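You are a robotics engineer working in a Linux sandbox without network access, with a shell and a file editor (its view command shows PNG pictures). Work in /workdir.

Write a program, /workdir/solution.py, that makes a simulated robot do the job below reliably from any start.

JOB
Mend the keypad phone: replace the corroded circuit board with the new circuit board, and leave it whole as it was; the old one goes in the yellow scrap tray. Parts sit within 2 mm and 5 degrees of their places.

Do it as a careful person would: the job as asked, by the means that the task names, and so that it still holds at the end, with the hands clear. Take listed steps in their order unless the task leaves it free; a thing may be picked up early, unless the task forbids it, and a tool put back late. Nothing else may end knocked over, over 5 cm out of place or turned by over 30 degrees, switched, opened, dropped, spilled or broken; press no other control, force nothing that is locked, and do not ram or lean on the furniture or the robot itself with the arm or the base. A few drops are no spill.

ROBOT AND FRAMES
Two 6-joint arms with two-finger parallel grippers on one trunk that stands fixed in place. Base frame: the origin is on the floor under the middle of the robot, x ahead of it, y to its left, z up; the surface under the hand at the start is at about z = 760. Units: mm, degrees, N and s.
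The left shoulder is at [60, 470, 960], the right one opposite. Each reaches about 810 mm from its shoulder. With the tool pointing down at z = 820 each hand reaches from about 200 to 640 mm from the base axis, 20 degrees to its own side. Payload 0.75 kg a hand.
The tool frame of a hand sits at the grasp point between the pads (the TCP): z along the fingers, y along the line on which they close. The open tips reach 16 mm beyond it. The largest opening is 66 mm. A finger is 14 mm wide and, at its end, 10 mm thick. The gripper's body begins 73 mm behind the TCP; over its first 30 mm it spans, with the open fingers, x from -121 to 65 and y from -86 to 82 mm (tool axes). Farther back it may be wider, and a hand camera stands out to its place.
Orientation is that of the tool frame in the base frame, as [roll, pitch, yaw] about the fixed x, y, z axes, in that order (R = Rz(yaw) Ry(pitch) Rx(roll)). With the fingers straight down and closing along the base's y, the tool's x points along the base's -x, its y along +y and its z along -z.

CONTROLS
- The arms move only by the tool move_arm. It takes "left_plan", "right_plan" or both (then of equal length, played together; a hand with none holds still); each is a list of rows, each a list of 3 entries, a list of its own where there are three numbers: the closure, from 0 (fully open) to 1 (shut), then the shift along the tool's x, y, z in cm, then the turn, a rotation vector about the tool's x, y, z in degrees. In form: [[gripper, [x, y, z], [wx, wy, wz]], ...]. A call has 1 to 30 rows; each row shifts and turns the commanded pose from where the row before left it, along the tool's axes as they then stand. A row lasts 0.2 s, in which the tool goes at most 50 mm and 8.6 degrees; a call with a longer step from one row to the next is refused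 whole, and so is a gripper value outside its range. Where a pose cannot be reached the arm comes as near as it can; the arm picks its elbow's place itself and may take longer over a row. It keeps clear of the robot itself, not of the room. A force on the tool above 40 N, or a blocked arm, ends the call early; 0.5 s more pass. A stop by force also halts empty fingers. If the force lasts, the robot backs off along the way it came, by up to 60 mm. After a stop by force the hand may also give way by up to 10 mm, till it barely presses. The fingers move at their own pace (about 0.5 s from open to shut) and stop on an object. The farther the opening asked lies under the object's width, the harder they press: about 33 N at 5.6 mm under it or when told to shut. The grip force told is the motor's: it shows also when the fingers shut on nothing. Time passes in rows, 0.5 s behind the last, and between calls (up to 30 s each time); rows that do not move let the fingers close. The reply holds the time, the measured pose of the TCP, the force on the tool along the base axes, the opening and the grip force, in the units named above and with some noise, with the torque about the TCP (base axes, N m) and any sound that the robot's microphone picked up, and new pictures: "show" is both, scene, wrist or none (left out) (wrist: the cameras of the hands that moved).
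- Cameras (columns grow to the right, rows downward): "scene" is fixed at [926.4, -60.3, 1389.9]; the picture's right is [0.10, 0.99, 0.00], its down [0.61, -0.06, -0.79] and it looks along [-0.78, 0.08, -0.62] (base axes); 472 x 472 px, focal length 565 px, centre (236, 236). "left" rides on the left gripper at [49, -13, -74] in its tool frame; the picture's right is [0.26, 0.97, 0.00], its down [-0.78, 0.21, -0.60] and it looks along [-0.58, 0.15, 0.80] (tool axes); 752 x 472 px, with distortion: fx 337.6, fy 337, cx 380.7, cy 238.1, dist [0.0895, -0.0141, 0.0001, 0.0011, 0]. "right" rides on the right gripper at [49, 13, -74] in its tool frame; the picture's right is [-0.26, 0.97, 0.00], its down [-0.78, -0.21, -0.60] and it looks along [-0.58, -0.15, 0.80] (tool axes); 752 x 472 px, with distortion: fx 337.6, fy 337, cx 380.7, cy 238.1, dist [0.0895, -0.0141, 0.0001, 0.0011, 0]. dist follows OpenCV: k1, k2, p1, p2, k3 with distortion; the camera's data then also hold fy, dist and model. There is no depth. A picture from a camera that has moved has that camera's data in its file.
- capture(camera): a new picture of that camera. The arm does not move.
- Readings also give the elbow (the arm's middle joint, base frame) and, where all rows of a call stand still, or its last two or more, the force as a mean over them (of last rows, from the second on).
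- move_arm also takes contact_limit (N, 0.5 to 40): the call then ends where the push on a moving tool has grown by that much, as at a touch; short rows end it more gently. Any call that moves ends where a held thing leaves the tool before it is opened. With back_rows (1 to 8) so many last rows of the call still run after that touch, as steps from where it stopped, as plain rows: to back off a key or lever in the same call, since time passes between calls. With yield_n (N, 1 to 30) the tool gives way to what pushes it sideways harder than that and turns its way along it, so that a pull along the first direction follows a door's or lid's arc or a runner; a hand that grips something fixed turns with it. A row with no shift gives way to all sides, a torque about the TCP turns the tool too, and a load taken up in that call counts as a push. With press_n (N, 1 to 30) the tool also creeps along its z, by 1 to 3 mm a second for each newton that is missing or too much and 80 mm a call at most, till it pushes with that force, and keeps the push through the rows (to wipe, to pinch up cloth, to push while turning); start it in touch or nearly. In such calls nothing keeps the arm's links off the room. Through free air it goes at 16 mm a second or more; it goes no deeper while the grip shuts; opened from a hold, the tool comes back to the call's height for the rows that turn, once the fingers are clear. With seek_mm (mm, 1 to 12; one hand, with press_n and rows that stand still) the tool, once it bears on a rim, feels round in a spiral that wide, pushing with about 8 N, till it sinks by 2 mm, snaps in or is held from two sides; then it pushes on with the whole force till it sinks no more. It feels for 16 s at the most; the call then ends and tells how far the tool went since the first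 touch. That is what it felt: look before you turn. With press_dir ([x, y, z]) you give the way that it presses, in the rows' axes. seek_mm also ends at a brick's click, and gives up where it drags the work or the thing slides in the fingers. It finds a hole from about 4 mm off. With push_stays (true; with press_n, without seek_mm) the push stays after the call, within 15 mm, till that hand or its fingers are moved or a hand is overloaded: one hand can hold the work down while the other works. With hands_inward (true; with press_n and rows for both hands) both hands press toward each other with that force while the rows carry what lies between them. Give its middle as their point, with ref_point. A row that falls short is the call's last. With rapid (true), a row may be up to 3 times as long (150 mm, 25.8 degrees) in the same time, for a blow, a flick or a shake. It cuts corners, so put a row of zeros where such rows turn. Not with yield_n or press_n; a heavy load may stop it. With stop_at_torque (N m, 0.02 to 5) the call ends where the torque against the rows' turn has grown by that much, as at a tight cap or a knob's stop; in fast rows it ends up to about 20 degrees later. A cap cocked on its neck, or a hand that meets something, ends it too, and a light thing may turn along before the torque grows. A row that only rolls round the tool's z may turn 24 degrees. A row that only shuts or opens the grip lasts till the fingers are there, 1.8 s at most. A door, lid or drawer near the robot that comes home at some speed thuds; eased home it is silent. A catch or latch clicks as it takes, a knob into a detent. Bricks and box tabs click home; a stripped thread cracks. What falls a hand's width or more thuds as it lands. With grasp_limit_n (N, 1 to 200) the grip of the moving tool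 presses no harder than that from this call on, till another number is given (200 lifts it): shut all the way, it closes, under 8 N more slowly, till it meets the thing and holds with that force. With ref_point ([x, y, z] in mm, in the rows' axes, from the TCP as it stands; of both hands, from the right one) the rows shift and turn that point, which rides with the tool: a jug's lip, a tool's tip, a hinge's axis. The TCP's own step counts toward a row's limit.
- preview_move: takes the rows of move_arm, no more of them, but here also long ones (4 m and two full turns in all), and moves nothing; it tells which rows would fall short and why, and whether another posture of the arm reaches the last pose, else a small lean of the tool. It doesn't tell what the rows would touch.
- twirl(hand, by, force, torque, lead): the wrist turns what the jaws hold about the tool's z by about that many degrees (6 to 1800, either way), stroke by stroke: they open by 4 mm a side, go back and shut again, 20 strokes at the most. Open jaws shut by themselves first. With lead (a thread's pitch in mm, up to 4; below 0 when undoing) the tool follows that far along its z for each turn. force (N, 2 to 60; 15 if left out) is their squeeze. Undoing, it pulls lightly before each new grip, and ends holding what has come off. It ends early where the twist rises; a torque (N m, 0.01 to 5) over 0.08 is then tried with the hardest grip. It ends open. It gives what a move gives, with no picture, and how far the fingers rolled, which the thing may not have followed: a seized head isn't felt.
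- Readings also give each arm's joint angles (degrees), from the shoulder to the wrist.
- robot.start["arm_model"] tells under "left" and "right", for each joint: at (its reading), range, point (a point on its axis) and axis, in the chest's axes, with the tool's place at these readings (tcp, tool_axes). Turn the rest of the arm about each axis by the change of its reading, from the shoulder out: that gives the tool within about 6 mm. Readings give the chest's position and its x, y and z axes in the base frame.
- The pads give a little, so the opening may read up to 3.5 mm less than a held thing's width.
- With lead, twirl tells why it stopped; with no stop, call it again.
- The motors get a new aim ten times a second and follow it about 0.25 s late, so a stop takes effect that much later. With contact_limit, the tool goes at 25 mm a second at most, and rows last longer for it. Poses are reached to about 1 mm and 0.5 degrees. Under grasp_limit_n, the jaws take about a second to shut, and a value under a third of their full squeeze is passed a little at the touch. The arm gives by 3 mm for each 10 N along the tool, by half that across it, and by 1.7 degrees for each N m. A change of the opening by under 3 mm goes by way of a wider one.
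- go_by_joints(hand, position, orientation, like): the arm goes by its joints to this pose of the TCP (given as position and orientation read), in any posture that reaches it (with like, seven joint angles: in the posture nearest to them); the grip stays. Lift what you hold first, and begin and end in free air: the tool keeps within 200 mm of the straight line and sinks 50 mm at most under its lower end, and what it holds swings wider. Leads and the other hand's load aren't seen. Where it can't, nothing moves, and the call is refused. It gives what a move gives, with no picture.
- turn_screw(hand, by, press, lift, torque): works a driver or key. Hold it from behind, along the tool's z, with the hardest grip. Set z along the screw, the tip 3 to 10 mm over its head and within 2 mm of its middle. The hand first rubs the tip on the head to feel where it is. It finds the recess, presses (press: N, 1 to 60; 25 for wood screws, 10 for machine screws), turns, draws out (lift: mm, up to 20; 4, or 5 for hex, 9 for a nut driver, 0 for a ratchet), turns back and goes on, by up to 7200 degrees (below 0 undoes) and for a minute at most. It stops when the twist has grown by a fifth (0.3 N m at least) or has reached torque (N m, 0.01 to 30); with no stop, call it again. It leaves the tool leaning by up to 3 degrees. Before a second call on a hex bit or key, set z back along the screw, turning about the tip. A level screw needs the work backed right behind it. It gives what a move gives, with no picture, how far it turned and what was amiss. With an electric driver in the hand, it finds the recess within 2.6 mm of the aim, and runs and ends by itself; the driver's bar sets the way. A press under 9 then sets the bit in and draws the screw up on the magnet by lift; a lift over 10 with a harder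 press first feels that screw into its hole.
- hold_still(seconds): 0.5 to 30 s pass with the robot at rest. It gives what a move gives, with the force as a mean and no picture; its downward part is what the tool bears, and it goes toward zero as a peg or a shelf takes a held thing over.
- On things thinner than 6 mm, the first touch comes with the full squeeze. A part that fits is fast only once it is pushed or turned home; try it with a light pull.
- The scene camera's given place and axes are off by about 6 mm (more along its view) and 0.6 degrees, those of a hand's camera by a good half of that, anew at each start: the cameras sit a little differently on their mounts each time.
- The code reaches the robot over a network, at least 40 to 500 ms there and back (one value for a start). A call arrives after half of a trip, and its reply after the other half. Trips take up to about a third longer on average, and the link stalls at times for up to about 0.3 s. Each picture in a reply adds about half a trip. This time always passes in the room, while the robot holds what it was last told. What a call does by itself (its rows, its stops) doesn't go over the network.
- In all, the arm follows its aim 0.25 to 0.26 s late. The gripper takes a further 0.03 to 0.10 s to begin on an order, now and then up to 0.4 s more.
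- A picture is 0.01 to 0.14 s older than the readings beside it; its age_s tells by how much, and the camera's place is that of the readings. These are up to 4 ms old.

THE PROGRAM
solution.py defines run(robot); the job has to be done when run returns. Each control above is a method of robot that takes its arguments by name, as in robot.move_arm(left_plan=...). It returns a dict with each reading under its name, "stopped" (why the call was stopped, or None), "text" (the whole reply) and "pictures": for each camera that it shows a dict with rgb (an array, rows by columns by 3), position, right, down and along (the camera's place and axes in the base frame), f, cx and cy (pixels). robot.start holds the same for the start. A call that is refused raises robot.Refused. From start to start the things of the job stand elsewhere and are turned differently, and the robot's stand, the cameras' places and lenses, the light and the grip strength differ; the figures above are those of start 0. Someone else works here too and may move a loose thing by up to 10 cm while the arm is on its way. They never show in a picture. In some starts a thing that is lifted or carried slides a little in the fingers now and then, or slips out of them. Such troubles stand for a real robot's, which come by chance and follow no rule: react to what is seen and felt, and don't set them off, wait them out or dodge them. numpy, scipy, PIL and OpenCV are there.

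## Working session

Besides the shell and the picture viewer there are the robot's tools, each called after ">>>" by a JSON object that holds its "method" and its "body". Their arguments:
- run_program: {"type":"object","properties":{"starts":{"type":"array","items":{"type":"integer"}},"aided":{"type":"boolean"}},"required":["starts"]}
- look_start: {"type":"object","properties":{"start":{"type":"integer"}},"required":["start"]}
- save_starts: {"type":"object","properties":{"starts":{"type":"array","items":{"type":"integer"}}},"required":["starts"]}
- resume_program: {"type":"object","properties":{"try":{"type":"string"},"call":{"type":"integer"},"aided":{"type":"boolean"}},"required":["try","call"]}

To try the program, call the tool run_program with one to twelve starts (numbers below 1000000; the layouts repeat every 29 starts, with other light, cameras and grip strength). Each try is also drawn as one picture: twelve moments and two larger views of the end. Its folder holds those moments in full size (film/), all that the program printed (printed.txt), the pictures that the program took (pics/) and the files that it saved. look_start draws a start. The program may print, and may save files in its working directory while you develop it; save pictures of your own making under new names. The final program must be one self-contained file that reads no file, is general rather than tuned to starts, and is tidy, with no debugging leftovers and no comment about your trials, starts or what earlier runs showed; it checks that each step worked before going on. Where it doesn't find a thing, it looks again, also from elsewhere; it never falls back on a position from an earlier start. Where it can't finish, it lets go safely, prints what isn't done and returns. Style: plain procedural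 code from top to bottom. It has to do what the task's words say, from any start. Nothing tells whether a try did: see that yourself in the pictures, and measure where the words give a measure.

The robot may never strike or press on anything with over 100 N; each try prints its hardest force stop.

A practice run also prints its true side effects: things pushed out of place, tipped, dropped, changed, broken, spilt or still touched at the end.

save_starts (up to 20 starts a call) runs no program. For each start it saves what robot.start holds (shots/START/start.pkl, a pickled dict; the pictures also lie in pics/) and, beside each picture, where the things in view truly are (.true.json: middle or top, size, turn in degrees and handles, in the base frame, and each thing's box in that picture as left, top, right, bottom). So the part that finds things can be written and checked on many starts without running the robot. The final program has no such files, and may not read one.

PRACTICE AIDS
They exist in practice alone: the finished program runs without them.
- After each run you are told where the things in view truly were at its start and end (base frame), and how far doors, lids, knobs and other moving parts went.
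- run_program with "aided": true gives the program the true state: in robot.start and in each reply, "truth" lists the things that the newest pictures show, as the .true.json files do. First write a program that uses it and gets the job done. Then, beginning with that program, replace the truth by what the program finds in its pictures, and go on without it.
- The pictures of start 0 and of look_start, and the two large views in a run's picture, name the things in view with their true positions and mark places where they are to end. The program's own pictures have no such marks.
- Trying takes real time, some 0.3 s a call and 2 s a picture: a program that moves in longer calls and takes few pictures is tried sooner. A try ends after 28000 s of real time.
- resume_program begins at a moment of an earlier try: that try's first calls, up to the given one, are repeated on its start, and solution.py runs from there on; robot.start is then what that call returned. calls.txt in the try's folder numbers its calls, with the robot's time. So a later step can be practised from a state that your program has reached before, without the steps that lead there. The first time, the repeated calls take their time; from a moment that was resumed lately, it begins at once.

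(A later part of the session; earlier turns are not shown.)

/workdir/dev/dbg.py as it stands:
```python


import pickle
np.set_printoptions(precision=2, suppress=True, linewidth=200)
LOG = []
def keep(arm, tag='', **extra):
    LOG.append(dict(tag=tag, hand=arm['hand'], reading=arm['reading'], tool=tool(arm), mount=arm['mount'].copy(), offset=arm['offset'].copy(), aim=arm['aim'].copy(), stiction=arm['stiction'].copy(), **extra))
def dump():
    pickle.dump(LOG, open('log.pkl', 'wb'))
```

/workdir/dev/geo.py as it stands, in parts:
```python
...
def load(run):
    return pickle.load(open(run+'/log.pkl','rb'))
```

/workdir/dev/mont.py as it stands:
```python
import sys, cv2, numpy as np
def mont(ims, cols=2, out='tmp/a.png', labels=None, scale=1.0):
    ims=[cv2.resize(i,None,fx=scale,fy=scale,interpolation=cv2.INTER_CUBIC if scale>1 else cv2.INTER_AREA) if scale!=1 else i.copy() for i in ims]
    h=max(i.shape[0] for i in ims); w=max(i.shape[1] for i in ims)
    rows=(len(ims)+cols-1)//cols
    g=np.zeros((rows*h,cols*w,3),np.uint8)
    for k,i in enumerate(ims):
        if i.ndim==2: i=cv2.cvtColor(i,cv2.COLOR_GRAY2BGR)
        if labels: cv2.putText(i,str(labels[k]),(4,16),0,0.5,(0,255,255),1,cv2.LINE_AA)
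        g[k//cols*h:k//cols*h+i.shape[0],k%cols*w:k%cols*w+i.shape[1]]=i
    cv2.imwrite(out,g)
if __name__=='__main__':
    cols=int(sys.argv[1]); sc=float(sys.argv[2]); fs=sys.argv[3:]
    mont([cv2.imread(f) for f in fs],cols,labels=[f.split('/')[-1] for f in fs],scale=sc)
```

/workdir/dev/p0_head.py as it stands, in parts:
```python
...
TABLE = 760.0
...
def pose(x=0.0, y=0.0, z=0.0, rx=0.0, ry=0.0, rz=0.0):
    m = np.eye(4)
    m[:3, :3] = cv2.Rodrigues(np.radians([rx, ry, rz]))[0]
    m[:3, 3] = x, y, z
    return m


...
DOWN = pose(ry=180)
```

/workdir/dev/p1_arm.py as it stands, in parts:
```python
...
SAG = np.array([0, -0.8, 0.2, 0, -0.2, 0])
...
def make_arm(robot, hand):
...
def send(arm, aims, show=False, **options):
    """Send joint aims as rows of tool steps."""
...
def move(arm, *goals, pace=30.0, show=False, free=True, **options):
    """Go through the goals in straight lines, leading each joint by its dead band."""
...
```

>>> {"method": "run_program", "body": {"starts": [0,11], "aided": true}}

```text
start 0: the program ran to its end; ended at 61 s after 26 calls; force stops 0; side effects: none; picture: runs/007_start0/film.png
truly, at the start (base frame, mm): new circuit board middle [463.0, 187.0, 765.0], turned 151.0 degrees; inner frame middle [350.0, -50.0, 792.0], turned -90.0 degrees; blue back cover middle [350.0, -50.0, 798.0], turned -90.0 degrees; yellow scrap tray top [350.0, -215.0, 764.0], turned -90.0 degrees; board rest middle [431.0, 101.0, 765.0], turned -63.0 degrees; keypad phone holder middle [350.0, -50.0, 774.0], turned -90.0 degrees; yellow scrap tray middle [350.0, -215.0, 771.0], turned -90.0 degrees; spare battery middle [565.0, -110.0, 763.0], turned -90.0 degrees; charging plug middle [423.0, -380.0, 763.0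], turned -90.0 degrees; spare battery middle [565.0, -175.0, 763.0], turned -90.0 degrees; spare battery middle [565.0, -240.0, 763.0], turned -90.0 degrees; phone with a flat battery middle [550.0, -310.0, 764.0], turned 90.0 degrees
truly, at the end (base frame, mm): new circuit board middle [463.0, 187.0, 765.0], turned 151.0 degrees; inner frame middle [350.0, -50.0, 792.0], turned -90.0 degrees; blue back cover middle [350.0, -50.0, 798.0], turned -90.0 degrees; yellow scrap tray top [350.0, -215.0, 764.0], turned -90.0 degrees; keypad phone holder middle [350.0, -50.0, 774.0], turned -90.0 degrees; yellow scrap tray middle [350.0, -215.0, 771.0], turned -90.0 degrees; board rest middle [431.0, 101.0, 765.0], turned -63.0 degrees; spare battery middle [565.0, -110.0, 763.0], turned -90.0 degrees; spare battery middle [565.0, -175.0, 763.0], turned -90.0 degrees; spare battery middle [565.0, -240.0, 763.0], turned -90.0 degrees; phone with a flat battery middle [550.0, -310.0, 764.0], turned 90.0 degrees
  -0.1  0.1  2. ] st [0.1 1.2 0.7 0.1 0.2 0.1] 28.1
2 2 read [ 0.9  0.  -0.7  0.2 -0.2  0. ] seen [ 0.8 -0.4 -0.9  0.2 -0.1 -0. ] 0.99 off [-0.1  0.2  0.  -0.1  0.1  2. ] st [0.2 1.2 0.7 0.1 0.2 0.1] 30.0
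3 0 read [-1.4 -1.6 -1.9 -0.3  0.2 -0. ] seen [-1.3 -1.3 -1.  -0.2  0.2  0. ] 0.97 off [-0.1  0.1 -0.  -0.   0.1  1.9] st [0.2 1.2 0.7 0.1 0.2 0.1] 32.2
3 1 read [-0.3  2.8  2.7  0.4 -0.3  0.1] seen [-0.   2.2  1.9  0.3 -0.3  0. ] 0.96 off [-0.1  0.2  0.1 -0.1  0.   1.9] st [0.2 1.3 0.6 0.1 0.2 0.1] 34.2
3 2 read [-2.   0.4 -0.9 -0.2  0.2  0. ] seen [-2.   0.3 -0.9 -0.2  0.2  0.1] 0.97 off [-0.1  0.2  0.  -0.1  0.1  2. ] st [0.2 1.3 0.6 0.1 0.2 0.1] 36.2
4 0 read [ 1.3  1.3  1.1  0.  -0.2  0.1] seen [ 0.9  1.9  1.8  0.2 -0.2 -0. ] 0.99 off [-0.   0.1  0.1 -0.   0.   2. ] st [0.2 1.3 0.6 0.1 0.2 0.1] 38.5
4 1 read [-0.  -1.5 -1.2  0.2  0.  -0. ] seen [ 0.1 -1.6 -1.8  0.1  0.1  0. ] 0.99 off [-0.1  0.2 -0.  -0.   0.1  2. ] st [0.2 1.2 0.5 0.1 0.2 0.1] 40.5
4 2 read [ 1.1  2.5  1.3  0.3 -0.2  0. ] seen [ 1.1  2.2  1.4  0.3 -0.2  0.1] 0.99 off [-0.1  0.1  0.1 -0.   0.   2. ] st [0.2 1.2 0.4 0.1 0.2 0.1] 42.5
5 0 read [-1.9 -0.3  0.3 -0.3  0.2  0.1] seen [-1.6  0.1  0.9 -0.3  0.2  0.1] 0.99 off [-0.1  0.2 -0.1 -0.1  0.2  2. ] st [0.2 1.2 0.4 0.1 0.2 0.1] 44.6
5 1 read [-0.3 -1.6  1.2 -0.2  0.  -0.1] seen [-0.7 -1.5  0.9 -0.3  0.1 -0.1] 0.99 off [-0.   0.2 -0.1 -0.   0.2  2. ] st [0.2 1.2 0.4 0.1 0.2 0.1] 46.6
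5 2 read [ 2.3  0.9  2.4  0.4 -0.2 -0.2] seen [ 2.3  1.1  2.4  0.5 -0.2 -0.1] 0.98 off [-0.   0.2 -0.  -0.1  0.1  2. ] st [0.2 1.2 0.4 0.1 0.2 0.1] 48.6
6 0 read [ 2.   1.4  1.2  0.4 -0.4 -0.1] seen [ 1.6  1.1  0.7  0.4 -0.3 -0.2] 0.99 off [-0.   0.2  0.  -0.   0.1  2. ] st [0.2 1.2 0.4 0.1 0.2 0.1] 50.8
6 1 read [-1.7 -0.6 -0.8 -0.1  0.   0.2] seen [-1.  -0.9 -0.9 -0.2 -0.   0.1] 0.99 off [-0.1  0.2 -0.1 -0.1  0.2  2. ] st [0.2 1.2 0.4 0.1 0.2 0.1] 52.8
6 2 read [-0.5  0.4  0.2 -0.   0.   0. ] seen [-0.2  0.6  0.8  0.1 -0.1  0.1] 0.99 off [-0.1  0.2 -0.  -0.1  0.1  2. ] st [0.2 1.2 0.4 0.1 0.2 0.1] 54.8
7 0 read [ 0.8 -0.2 -0.1 -0.1  0.1 -0.1] seen [ 0.   0.2 -0.4 -0.2  0.2  0. ] 0.99 off [ 0.   0.2 -0.  -0.1  0.1  2. ] st [0.2 1.2 0.4 0.1 0.2 0.1] 56.8
7 1 read [-0.3 -0.2 -0.8  0.2 -0.1  0. ] seen [-0.4 -0.5 -0.5  0.2 -0.1  0. ] 0.99 off [ 0.   0.1  0.  -0.1  0.1  2. ] st [0.2 1.2 0.3 0.1 0.2 0.1] 58.7
7 2 read [ 0.2 -0.2  0.1  0.  -0.  -0.1] seen [ 0.7  0.1 -0.3  0.1 -0.1 -0.2] 0.99 off [-0.   0.2 -0.1 -0.1  0.1  2.1] st [0.2 1.2 0.3 0.1 0.2 0.1] 60.7

start 11: the program ran to its end; ended at 44 s after 26 calls; force stops 0; side effects: none; picture: runs/007_start11/film.png
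truly, at the start (base frame, mm): new circuit board middle [490.0, 194.0, 769.0], turned -80.0 degrees; inner frame middle [450.0, 50.0, 792.0], turned -90.0 degrees; blue back cover middle [450.0, 50.0, 798.0], turned -90.0 degrees; yellow scrap tray top [450.0, -115.0, 764.0], turned -90.0 degrees; keypad phone holder middle [450.0, 50.0, 774.0], turned -90.0 degrees; board rest middle [570.0, 224.0, 765.0], turned -60.0 degrees; yellow scrap tray middle [450.0, -115.0, 771.0], turned -90.0 degrees; charging plug middle [523.0, -280.0, 763.0], turned -90.0 degrees
truly, at the end (base frame, mm): new circuit board middle [490.0, 194.0, 769.0], turned -80.0 degrees; inner frame middle [450.0, 50.0, 792.0], turned -90.0 degrees; blue back cover middle [450.0, 50.0, 798.0], turned -90.0 degrees; yellow scrap tray top [450.0, -115.0, 764.0], turned -90.0 degrees; keypad phone holder middle [450.0, 50.0, 774.0], turned -90.0 degrees; yellow scrap tray middle [450.0, -115.0, 771.0], turned -90.0 degrees; board rest middle [570.0, 224.0, 765.0], turned -60.0 degrees; spare battery middle [665.0, -10.0, 763.0], turned -90.0 degrees; spare battery middle [665.0, -75.0, 763.0], turned -90.0 degrees; spare battery middle [665.0, -140.0, 763.0], turned -90.0 degrees; phone with a flat battery middle [650.0, -210.0, 764.0], turned 90.0 degrees; charging plug middle [523.0, -280.0, 763.0], turned -90.0 degrees; charging cable middle [491.0, -363.0, 763.0]
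f [-0.6 -1.9  3.6  2.2 -2.4  2.8] st [0.2 1.2 0.4 0.2 0.4 0.2] 20.3
2 2 read [-1.9  0.2 -0.4  0.1  0.1  0.1] seen [-1.8 -0.3  0.1  0.   0.2  0. ] 1.0 off [-0.6 -1.8  3.3  2.3 -2.2  2.7] st [0.2 1.2 0.3 0.2 0.4 0.2] 21.7
3 0 read [ 0.1 -0.2 -1.   0.4  0.1  0.2] seen [ 0.4 -0.6 -1.2  0.5  0.1  0.1] 1.0 off [-0.6 -1.6  2.9  2.2 -1.9  2.7] st [0.2 1.2 0.3 0.2 0.4 0.2] 23.2
3 1 read [-0.4 -0.3  0.5 -0.2  0.1  0.1] seen [-0.1 -0.2  0.1 -0.2  0.2  0.2] 1.0 off [-0.6 -1.5  2.8  2.3 -1.9  2.7] st [0.2 1.2 0.3 0.2 0.4 0.2] 24.6
3 2 read [ 0.4  1.4 -0.1  0.  -0.2 -0.1] seen [-0.2  0.7  0.4 -0.  -0.2 -0.2] 1.0 off [-0.6 -1.6  2.8  2.3 -1.8  2.8] st [0.2 1.2 0.3 0.1 0.4 0.2] 26.0
4 0 read [-3.1  1.9 -0.1  0.5  0.4 -0.2] seen [-2.4  2.5 -0.2  0.5  0.4 -0.2] 1.0 off [-0.6 -1.5  2.8  2.3 -1.9  2.7] st [0.2 1.2 0.4 0.1 0.4 0.2] 27.6
4 1 read [ 3.  -1.1  0.9 -0.7 -0.2  0.1] seen [ 2.  -1.2  0.3 -0.6 -0.1  0.1] 1.0 off [-0.5 -1.5  2.9  2.3 -1.8  2.8] st [0.2 1.2 0.4 0.1 0.3 0.2] 29.1
4 2 read [-0.6  2.7  0.2  0.4  0.1  0.1] seen [-0.2  2.3  1.   0.3  0.1  0. ] 1.0 off [-0.6 -1.5  2.8  2.3 -1.8  2.7] st [0.2 1.2 0.3 0.1 0.3 0.2] 30.4
5 0 read [-0.3 -0.2 -0.1  0.3  0.1 -0.3] seen [-0.3  0.7 -0.9  0.3  0.1 -0.1] 1.0 off [-0.6 -1.7  3.3  2.3 -2.2  2.8] st [0.2 1.1 0.3 0.1 0.3 0.2] 32.0
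5 1 read [-1.1 -0.4 -3.   0.  -0.  -0.1] seen [-0.7 -0.6 -2.1 -0.  -0.1 -0.1] 1.0 off [-0.6 -1.8  3.2  2.3 -2.1  2.8] st [0.2 1.1 0.2 0.1 0.2 0.2] 33.4
5 2 read [ 0.7  0.2  2.9 -0.5  0.1  0.3] seen [ 0.5  0.5  2.3 -0.3  0.1  0.3] 1.0 off [-0.6 -1.7  3.2  2.3 -2.1  2.8] st [0.2 1.1 0.2 0.1 0.2 0.2] 34.8
6 0 read [-0.8 -0.7  2.2 -0.1  0.3  0.2] seen [-1.  -0.7  1.7 -0.1  0.3  0.2] 1.0 off [-0.6 -1.7  3.2  2.2 -2.2  2.8] st [0.2 1.1 0.3 0.1 0.2 0.2] 36.3
6 1 read [ 0.4 -1.7  1.1 -0.3 -0.4  0. ] seen [ 0.4 -2.   2.2 -0.4 -0.4  0. ] 1.0 off [-0.6 -1.8  3.2  2.3 -2.1  2.8] st [0.2 1.1 0.3 0.1 0.1 0.2] 37.6
6 2 read [-1.5 -0.3 -1.9  0.1  0.1 -0.1] seen [-1.4 -0.  -2.6  0.2  0.1 -0.2] 1.0 off [-0.6 -1.7  3.2  2.2 -2.1  2.7] st [0.2 1.1 0.3 0.1 0.2 0.2] 39.0
7 0 read [-0.5  0.7 -1.8  0.2  0.3 -0.2] seen [-0.9  0.5 -1.9  0.2  0.3 -0.2] 1.0 off [-0.6 -1.7  3.1  2.2 -2.   2.8] st [0.2 1.2 0.3 0.1 0.1 0.2] 40.6
7 1 read [ 1.7  0.6  1.5 -0.3 -0.1  0. ] seen [ 1.9  0.4  2.  -0.4 -0.3  0. ] 1.0 off [-0.6 -1.8  3.2  2.2 -2.2  2.8] st [0.2 1.2 0.3 0.1 0.1 0.2] 42.1
7 2 read [ 1.4 -0.4  1.5 -0.3 -0.6 -0. ] seen [ 1.3 -0.1  1.5 -0.3 -0.5  0. ] 1.0 off [-0.6 -1.8  3.3  2.3 -2.1  2.8] st [0.2 1.2 0.3 0.1 0.2 0.2] 43.4
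```

```bash
cd /workdir; head -5 runs/007_start0/printed.txt runs/007_start11/printed.txt; cat > tmp/t7.py <<'EOF'
import sys; sys.path.insert(0,'/workdir/dev')
from geo import *
import matplotlib
EOF
python3 tmp/t7.py 2>&1 | tail -1
cat > dev/e4.py <<'EOF'

def run(robot):
    arms = {h: make_arm(robot, h) for h in ('left', 'right')}
    c = [t for t in robot.start['truth'] if t['name'] == 'keypad phone holder'][0]['centre']
    holder = pose(c[0], c[1], TABLE)
    arm, other = (arms['left'], arms['right']) if c[1] > 0 else (arms['right'], arms['left'])
    move(other, pose(280, 330 * other['side'], 1050) @ DOWN)
    move(arm, holder @ pose(-20, 0, 130) @ DOWN)
    a0 = arm['q'] + SAG
    amp = np.array([0.6, 2.0, 1.1, 0.7, 0.8, 0.8])
    rec = []
    seq = list(np.arange(0, 1.01, .1)) + list(np.arange(.9, -1.01, -.1)) + list(np.arange(-.9, 1.01, .1)) + [-1, 1, -1, .8, -.8, .8, -.9, .9]
    for s in seq:
        r = send(arm, [a0 + s * amp])
        rec.append((r['time'], s * amp, arm['q'] + SAG - a0))
    for s0, s1 in [(.9, -1), (-1, 1), (1, -1), (-1, .8), (.8, -.8)]:
        r = send(arm, [a0 + s * amp for s in np.linspace(s0, s1, 11)[1:]])
        rec.append((r['time'], s1 * amp, arm['q'] + SAG - a0))
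    pickle.dump(rec, open('log.pkl', 'wb'))
EOF
cat dev/p0_head.py dev/p1_arm.py dev/p2_fit.py dev/dbg.py dev/x1.py dev/e4.py > solution.py
```

```text
==> runs/007_start0/printed.txt <==
mount [ 2.07 -0.68 -5.32 -0.08 -0.07 -0.09] 0.9691358024691358
mount [ 2.88  0.17 -2.87  0.06  0.18  0.11] 0.9506172839506173
first [-0.48 -1.51 -0.68 -0.03 -0.33 -2.37] 0.9611650485436893 [ 0.01  0.27  0.03 -0.17  0.09  2.01]
0 0 read [ 0.3 -0.2 -1.9 -0.3  0.1  0.3] seen [ 0.7  0.1 -0.3  0.   0.1  0.1] 0.99 off [-0.1  0.1  0.   0.   0.1  2. ] st [0.2 1.5 0.6 0.3 0.2 0.3] 11.3
0 1 read [ 0.7 -0.6  1.9 -0.2 -0.2  0.2] seen [ 0.2 -0.9  0.9 -0.3 -0.2  0.3] 0.99 off [-0.   0.2  0.1 -0.   0.1  2. ] st [0.2 1.4 0.6 0.2 0.2 0.3] 13.3

==> runs/007_start11/printed.txt <==
mount [-2.18  3.2  -5.66  0.15 -0.12  0.03] 0.9320987654320988
mount [ 0.94  3.31 -2.18 -0.04 -0.04  0.07] 0.7037037037037037
first [-2.89  1.89 -1.45 -1.66  1.19  3.63] 1.0 [-0.54 -1.8   3.36  2.34 -2.33  2.76]
0 0 read [ 1.  -0.1  1.4  0.1  0.1 -0.3] seen [ 2.   0.3  1.5  0.3  0.2 -0.3] 1.0 off [-0.6 -1.6  2.9  2.3 -2.   2.8] st [0.2 1.1 0.8 0.3 0.5 0.2] 10.3
0 1 read [ 0.8 -2.8  1.9 -0.3 -0.   0.3] seen [ 0.4 -2.5  1.6 -0.3  0.1  0.3] 1.0 off [-0.6 -1.5  2.9  2.3 -1.8  2.7] st [0.2 1.3 0.9 0.2 0.5 0.1] 11.7
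ModuleNotFoundError: No module named 'matplotlib'
```

>>> {"method": "run_program", "body": {"starts": [0,11,3], "aided": true}}

```text
start 0: the program ran to its end; ended at 99 s after 66 calls; force stops 0; side effects: none; picture: runs/008_start0/film.png
truly, at the start (base frame, mm): new circuit board middle [463.0, 187.0, 765.0], turned 151.0 degrees; inner frame middle [350.0, -50.0, 792.0], turned -90.0 degrees; blue back cover middle [350.0, -50.0, 798.0], turned -90.0 degrees; yellow scrap tray top [350.0, -215.0, 764.0], turned -90.0 degrees; board rest middle [431.0, 101.0, 765.0], turned -63.0 degrees; keypad phone holder middle [350.0, -50.0, 774.0], turned -90.0 degrees; yellow scrap tray middle [350.0, -215.0, 771.0], turned -90.0 degrees; spare battery middle [565.0, -110.0, 763.0], turned -90.0 degrees; charging plug middle [423.0, -380.0, 763.0], turned -90.0 degrees; spare battery middle [565.0, -175.0, 763.0], turned -90.0 degrees; spare battery middle [565.0, -240.0, 763.0], turned -90.0 degrees; phone with a flat battery middle [550.0, -310.0, 764.0], turned 90.0 degrees
truly, at the end (base frame, mm): new circuit board middle [463.0, 187.0, 765.0], turned 151.0 degrees; inner frame middle [350.0, -50.0, 792.0], turned -90.0 degrees; blue back cover middle [350.0, -50.0, 798.0], turned -90.0 degrees; yellow scrap tray top [350.0, -215.0, 764.0], turned -90.0 degrees; keypad phone holder middle [350.0, -50.0, 774.0], turned -90.0 degrees; yellow scrap tray middle [350.0, -215.0, 771.0], turned -90.0 degrees; board rest middle [431.0, 101.0, 765.0], turned -63.0 degrees; spare battery middle [565.0, -110.0, 763.0], turned -90.0 degrees; spare battery middle [565.0, -175.0, 763.0], turned -90.0 degrees; spare battery middle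 [565.0, -240.0, 763.0], turned -90.0 degrees; phone with a flat battery middle [550.0, -310.0, 764.0], turned 90.0 degrees; charging plug middle [423.0, -380.0, 763.0], turned -90.0 degrees; charging cable middle [391.0, -463.0, 763.0]

start 11: the program ran to its end; ended at 71 s after 66 calls; force stops 0; side effects: none; picture: runs/008_start11/film.png
truly, at the start (base frame, mm): new circuit board middle [490.0, 194.0, 769.0], turned -80.0 degrees; inner frame middle [450.0, 50.0, 792.0], turned -90.0 degrees; blue back cover middle [450.0, 50.0, 798.0], turned -90.0 degrees; yellow scrap tray top [450.0, -115.0, 764.0], turned -90.0 degrees; keypad phone holder middle [450.0, 50.0, 774.0], turned -90.0 degrees; board rest middle [570.0, 224.0, 765.0], turned -60.0 degrees; yellow scrap tray middle [450.0, -115.0, 771.0], turned -90.0 degrees; charging plug middle [523.0, -280.0, 763.0], turned -90.0 degrees
truly, at the end (base frame, mm): new circuit board middle [490.0, 194.0, 769.0], turned -80.0 degrees; inner frame middle [450.0, 50.0, 792.0], turned -90.0 degrees; blue back cover middle [450.0, 50.0, 798.0], turned -90.0 degrees; yellow scrap tray top [450.0, -115.0, 764.0], turned -90.0 degrees; keypad phone holder middle [450.0, 50.0, 774.0], turned -90.0 degrees; yellow scrap tray middle [450.0, -115.0, 771.0], turned -90.0 degrees; board rest middle [570.0, 224.0, 765.0], turned -60.0 degrees; spare battery middle [665.0, -10.0, 763.0], turned -90.0 degrees; spare battery middle [665.0, -75.0, 763.0], turned -90.0 degrees; spare battery middle [665.0, -140.0, 763.0], turned -90.0 degrees; phone with a flat battery middle [650.0, -210.0, 764.0], turned 90.0 degrees; charging cable middle [491.0, -363.0, 763.0]; charging plug middle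 [523.0, -280.0, 763.0], turned -90.0 degrees

start 3: the program ran to its end; ended at 91 s after 66 calls; force stops 0; side effects: none; picture: runs/008_start3/film.png
truly, at the start (base frame, mm): new circuit board middle [366.0, 192.0, 772.0], turned 136.0 degrees; inner frame middle [350.0, 50.0, 792.0], turned -90.0 degrees; blue back cover middle [350.0, 50.0, 798.0], turned -90.0 degrees; yellow scrap tray top [350.0, -115.0, 764.0], turned -90.0 degrees; yellow scrap tray middle [350.0, -115.0, 771.0], turned -90.0 degrees; keypad phone holder middle [350.0, 50.0, 774.0], turned -90.0 degrees; charging plug middle [423.0, -280.0, 763.0], turned -90.0 degrees; board rest middle [409.0, 217.0, 765.0], turned -91.0 degrees; spare battery middle [565.0, -75.0, 763.0], turned -90.0 degrees; spare battery middle [565.0, -140.0, 763.0], turned -90.0 degrees; phone with a flat battery middle [550.0, -210.0, 764.0], turned 90.0 degrees; spare battery middle [565.0, -10.0, 763.0], turned -90.0 degrees; charging cable middle [391.0, -363.0, 763.0]
truly, at the end (base frame, mm): new circuit board middle [366.0, 192.0, 772.0], turned 136.0 degrees; inner frame middle [350.0, 50.0, 792.0], turned -90.0 degrees; blue back cover middle [350.0, 50.0, 798.0], turned -90.0 degrees; yellow scrap tray top [350.0, -115.0, 764.0], turned -90.0 degrees; keypad phone holder middle [350.0, 50.0, 774.0], turned -90.0 degrees; yellow scrap tray middle [350.0, -115.0, 771.0], turned -90.0 degrees; board rest middle [409.0, 217.0, 765.0], turned -91.0 degrees; spare battery middle [565.0, -10.0, 763.0], turned -90.0 degrees; spare battery middle [565.0, -75.0, 763.0], turned -90.0 degrees; charging cable middle [391.0, -363.0, 763.0]; spare battery middle [565.0, -140.0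, 763.0], turned -90.0 degrees; charging plug middle [423.0, -280.0, 763.0], turned -90.0 degrees; phone with a flat battery middle [550.0, -210.0, 764.0], turned 90.0 degrees; bench charger middle [490.0, -510.0, 777.0], turned -90.0 degrees; warming plate key middle [610.0, -440.0, 788.0], slid to -0.0 (shut 0.0, open 2.0)
truly, parts that move: warming plate key slides from 0 (shut) to 2 (open) mm: -0 at the start, -0 to -0 on the way, -0 at the end
```

```bash
cd /workdir; cat > tmp/t7.py <<'EOF'
import sys; sys.path.insert(0,'/workdir/dev')
from geo import *
ims=[]
for s in (0,11,3):
    rec=load(f'runs/008_start{s}')
    A=np.array([r[1] for r in rec]);Q=np.array([r[2] for r in rec])
    print(np.diff([r[0] for r in rec]).round(1).max())
    for j in range(6):
        im=np.full((300,300,3),255,np.uint8); k=130/np.abs(A[:,j]).max()
        for g in np.arange(-2,2.1,.5): 
            cv2.line(im,(int(150+g*k),0),(int(150+g*k),300),(220,220,220)); cv2.line(im,(0,int(150-g*k)),(300,int(150-g*k)),(220,220,220))
        P=np.c_[150+A[:,j]*k,150-Q[:,j]*k].astype(np.int32)
        cv2.polylines(im,[P[:11]],False,(0,160,0),1,cv2.LINE_AA); cv2.polylines(im,[P[10:31]],False,(255,0,0),1,cv2.LINE_AA); cv2.polylines(im,[P[30:51]],False,(0,0,255),1,cv2.LINE_AA)
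        for p in P[51:59]: cv2.circle(im,tuple(p.tolist()),3,(0,0,0))
        for p in P[59:]: cv2.circle(im,tuple(p.tolist()),2,(255,0,255),-1)
        ims.append(im)
mont(ims,6)
EOF
python3 tmp/t7.py
```

```text
3.7
3.4
3.1
```

View /workdir/tmp/a.png

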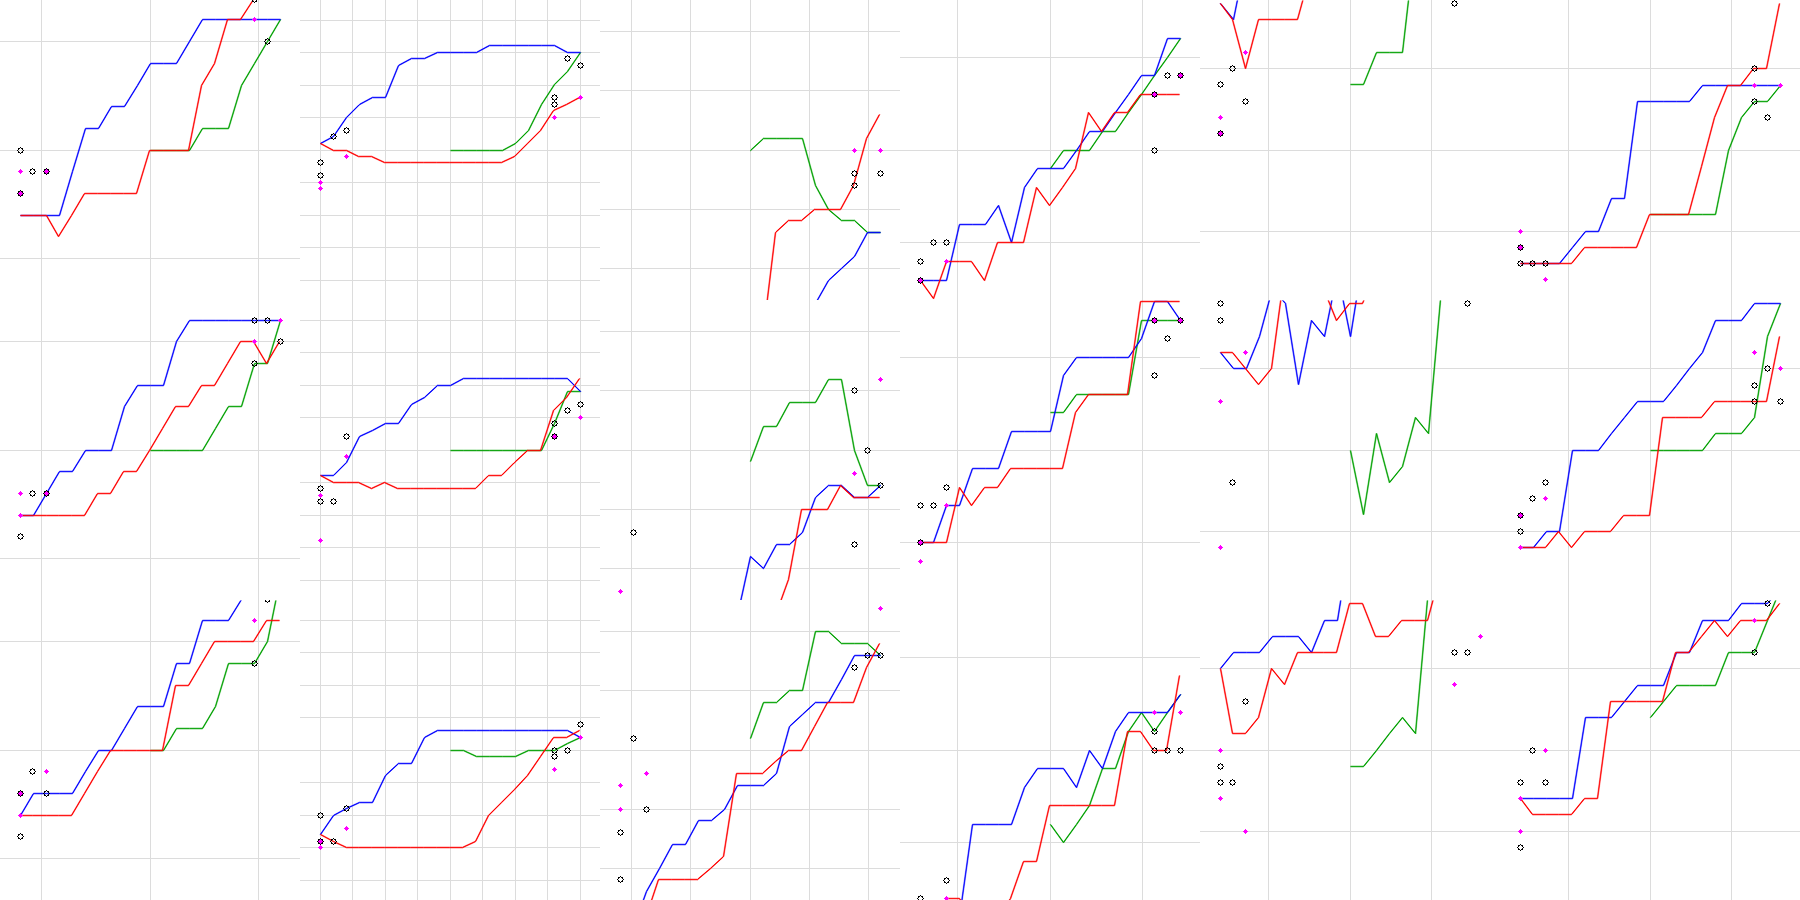

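```bash
cd /workdir; ls; ls dev runs; cat dev/p0_head.py dev/p1_arm.py
```

```text
dev
pics
runs
shots
solution.py
start0
tmp
dev:
base.py
dbg.py
e1.py
e2.py
e3.py
e4.py
geo.py
kin.py
mont.py
p0_head.py
p1_arm.py
p2_fit.py
vis0.py
x1.py

runs:
002_start1
004_start0
005_start0
006_start0
007_start0
007_start11
008_start0
008_start11
008_start3
import cv2
import numpy as np
from numpy.linalg import inv, norm
from scipy.ndimage import gaussian_filter1d, maximum_filter1d
from scipy.spatial import ConvexHull

TABLE = 760.0
TIP = 16.0
OPEN = 66.0


class Trouble(Exception):
    """A step did not work."""


# ---------------------------------------------------------------- poses (4 x 4, mm and degrees)

def pose(x=0.0, y=0.0, z=0.0, rx=0.0, ry=0.0, rz=0.0):
    m = np.eye(4)
    m[:3, :3] = cv2.Rodrigues(np.radians([rx, ry, rz]))[0]
    m[:3, 3] = x, y, z
    return m


def unpose(m):
    r = m[:3, :3]
    axis = np.array([r[2, 1] - r[1, 2], r[0, 2] - r[2, 0], r[1, 0] - r[0, 1]]) / 2
    cos = (np.trace(r) - 1) / 2
    if cos < -0.9:
        return np.r_[m[:3, 3], np.degrees(cv2.Rodrigues(np.ascontiguousarray(r))[0].ravel())]
    return np.r_[m[:3, 3], axis * np.degrees(np.arctan2(norm(axis), cos)) / max(norm(axis), 1e-12)]


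def apply(m, points):
    return np.asarray(points, float) @ m[:3, :3].T + m[:3, 3]


def heading(m):
    return np.degrees(np.arctan2(m[1, 0], m[0, 0]))


def slope(m):
    return np.degrees(np.arccos(np.clip(m[2, 2], -1, 1)))


def wrap(angle):
    return (angle + 180) % 360 - 180


def shifted(m, x=0.0, y=0.0, z=0.0):
    return pose(x, y, z) @ m


def between(a, b, share):
    return a @ pose(*(unpose(inv(a) @ b) * share))


DOWN = pose(ry=180)


# ---------------------------------------------------------------- arms

JOINTS = [0, 1, 3, 4, 5, 6]
MOUNT = {'left': pose(48.55, -12.86, -73.33, -31.16, -24.01, 72.44),
         'right': pose(48.55, 12.86, -73.33, -25.66, -33.36, 100.8)}
SAG = np.array([0, -0.8, 0.2, 0, -0.2, 0])
STICTION = np.array([0.2, 1.25, 0.5, 0.3, 0.25, 0.35])


def make_arm(robot, hand):
    start, model = robot.start, robot.start['arm_model'][hand]
    chest = pose(*start['chest position'])
    chest[:3, :3] = np.array(start['chest axes']).T
    tool = pose(*model['tcp'])
    tool[:3, :3] = model['tool_axes']
    u, _, vt = np.linalg.svd(tool[:3, :3].T)
    tool[:3, :3] = u @ vt
    axes = np.array(model['axis'])[JOINTS] @ chest[:3, :3].T
    q = np.array(start[hand + '_joint angles'])[JOINTS]
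    return dict(robot=robot, hand=hand, side=1 if hand == 'left' else -1, reading=start,
                axes=axes / norm(axes, axis=1)[:, None], points=apply(chest, np.array(model['point'])[JOINTS]),
                at=np.array(model['at'])[JOINTS], range=np.array(model['range'])[JOINTS], tool=chest @ tool,
                q=q, aim=q.copy(), offset=np.zeros(6), grip=0.0, mount=MOUNT[hand],
                stiction=STICTION.copy(), doubt=np.array([np.diag([0.3, 0.3 * s]) ** 2 for s in STICTION]))


def forward(arm, q):
    """The tool's pose at these joint angles, and its change per degree of each joint."""
    m, axes, points = np.eye(4), [], []
    for axis, point, angle in zip(arm['axes'], arm['points'], q - arm['at']):
        axes.append(m[:3, :3] @ axis)
        points.append(apply(m, point))
        turn = pose(0, 0, 0, *(axis * angle))
        turn[:3, 3] = point - turn[:3, :3] @ point
        m = m @ turn
    m = m @ arm['tool']
    return m, np.c_[np.radians(np.cross(axes, m[:3, 3] - np.array(points))), axes].T


def inverse(arm, goal, q, least_bend=12.0):
    """Joint angles near q for a pose, or None if it is out of reach."""
    q = q.copy()
    for _ in range(40):
        m, jac = forward(arm, q)
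        error = np.r_[goal[:3, 3] - m[:3, 3], m[:3, :3] @ unpose(inv(m) @ goal)[3:]]
        if norm(error) < 0.005:
            inside = (q > arm['range'][:, 0] + 4).all() and (q < arm['range'][:, 1] - 4).all()
            return q if inside and q[2] > least_bend else None
        step = np.linalg.solve(jac.T @ jac + 1e-4 * np.eye(6), jac.T @ error)
        q += step * min(1, 15 / np.abs(step).max())
        q[2] = max(q[2], 3)
    return None


def tool(arm):
    """Best estimate of where the tool truly is."""
    return forward(arm, arm['q'] + arm['offset'])[0]


def opening(arm):
    return arm['reading'][arm['hand'] + '_opening']


def force(arm):
    reading, hand = arm['reading'], arm['hand']
    return np.array(reading.get(hand + '_mean force', reading[hand + '_ft_force']))


def take_reading(arm, reading):
    arm['reading'] = reading
    arm['q'] = np.array(reading[arm['hand'] + '_joint angles'])[JOINTS]
    return reading


def send(arm, aims, show=False, **options):
    """Send joint aims as rows of tool steps."""
    rows, last = [], forward(arm, arm['aim'])[0]
    for aim in aims:
        goal = forward(arm, aim)[0]
        step = unpose(inv(last) @ goal)
        count = int(max(norm(step[:3]) / 48, norm(step[3:]) / 8.3)) + 1
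        for k in range(count):
            step = unpose(inv(last) @ goal) / (count - k)
            rows.append([arm['grip'], (step[:3] / 10).tolist(), step[3:].tolist()])
            last = last @ pose(*step)
    arm['aim'] = aims[-1].copy()
    for k in range(0, len(rows), 30):
        picture = 'wrist' if show and k + 30 >= len(rows) else 'none'
        plan = {arm['hand'] + '_plan': rows[k:k + 30]}
        reading = take_reading(arm, arm['robot'].move_arm(show=picture, **plan, **options))
        if reading['stopped']:
            arm['aim'] = arm['q'] + SAG
            arm['doubt'][:, 0, 0] += arm['stiction'] ** 2
            break
    return reading


def learn(arm, before, way):
    """Update each joint's aim and dead band from where the joint came to rest."""
    travel = np.abs(arm['q'] - before)
    for j in range(6):
        doubt = arm['doubt'][j]
        doubt += np.diag([0.1 + 0.01 * travel.max(), 0.01 + 0.002 * travel.max()]) ** 2
        lag = arm['aim'][j] - arm['q'][j] - SAG[j]
        if way[j] == 0 or travel[j] < 0.05 and abs(lag) < arm['stiction'][j]:
            continue
        h = np.array([1.0, way[j]])
        gain = doubt @ h / (h @ doubt @ h + 0.1 ** 2)
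        change = gain * (lag - way[j] * arm['stiction'][j])
        arm['aim'][j] -= change[0]
        arm['stiction'][j] = np.clip(arm['stiction'][j] + change[1], 0.2 * STICTION[j], 2.5 * STICTION[j])
        doubt -= np.outer(gain, h @ doubt)


def move(arm, *goals, pace=30.0, show=False, free=True, **options):
    """Go through the goals in straight lines, leading each joint by its dead band."""
    before, last = arm['q'].copy(), tool(arm)
    path = [arm['q'] + arm['offset']]
    for goal in goals:
        step = unpose(inv(last) @ goal)
        count = int(max(norm(step[:3]) / pace, norm(step[3:]) / min(7.0, pace / 3))) + 1
        for k in range(1, count + 1):
            path.append(inverse(arm, between(last, goal, k / count), path[-1]))
            if path[-1] is None:
                raise Trouble('the %s hand cannot reach %s' % (arm['hand'], goal[:3, 3].round()))
        last = goal
    path = np.array(path) - arm['offset']
    way = np.zeros(6)
    lead = np.clip(arm['aim'] - arm['q'] - SAG, -arm['stiction'], arm['stiction'])
    aims = []
    for k in range(1, len(path)):
        ahead = path[min(k + 2, len(path) - 1)] - path[k - 1]
        way = np.where(np.abs(ahead) > 0.05, np.sign(ahead), way)
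        lead = np.where(way != 0, way * arm['stiction'], lead)
        if k == 1:
            aims.append(path[0] + SAG + lead)
        aims.append(path[k] + SAG + lead)
    reading = send(arm, aims + aims[-1:], show, **options)
    if free and not reading['stopped']:
        learn(arm, before, way)
    return reading
```

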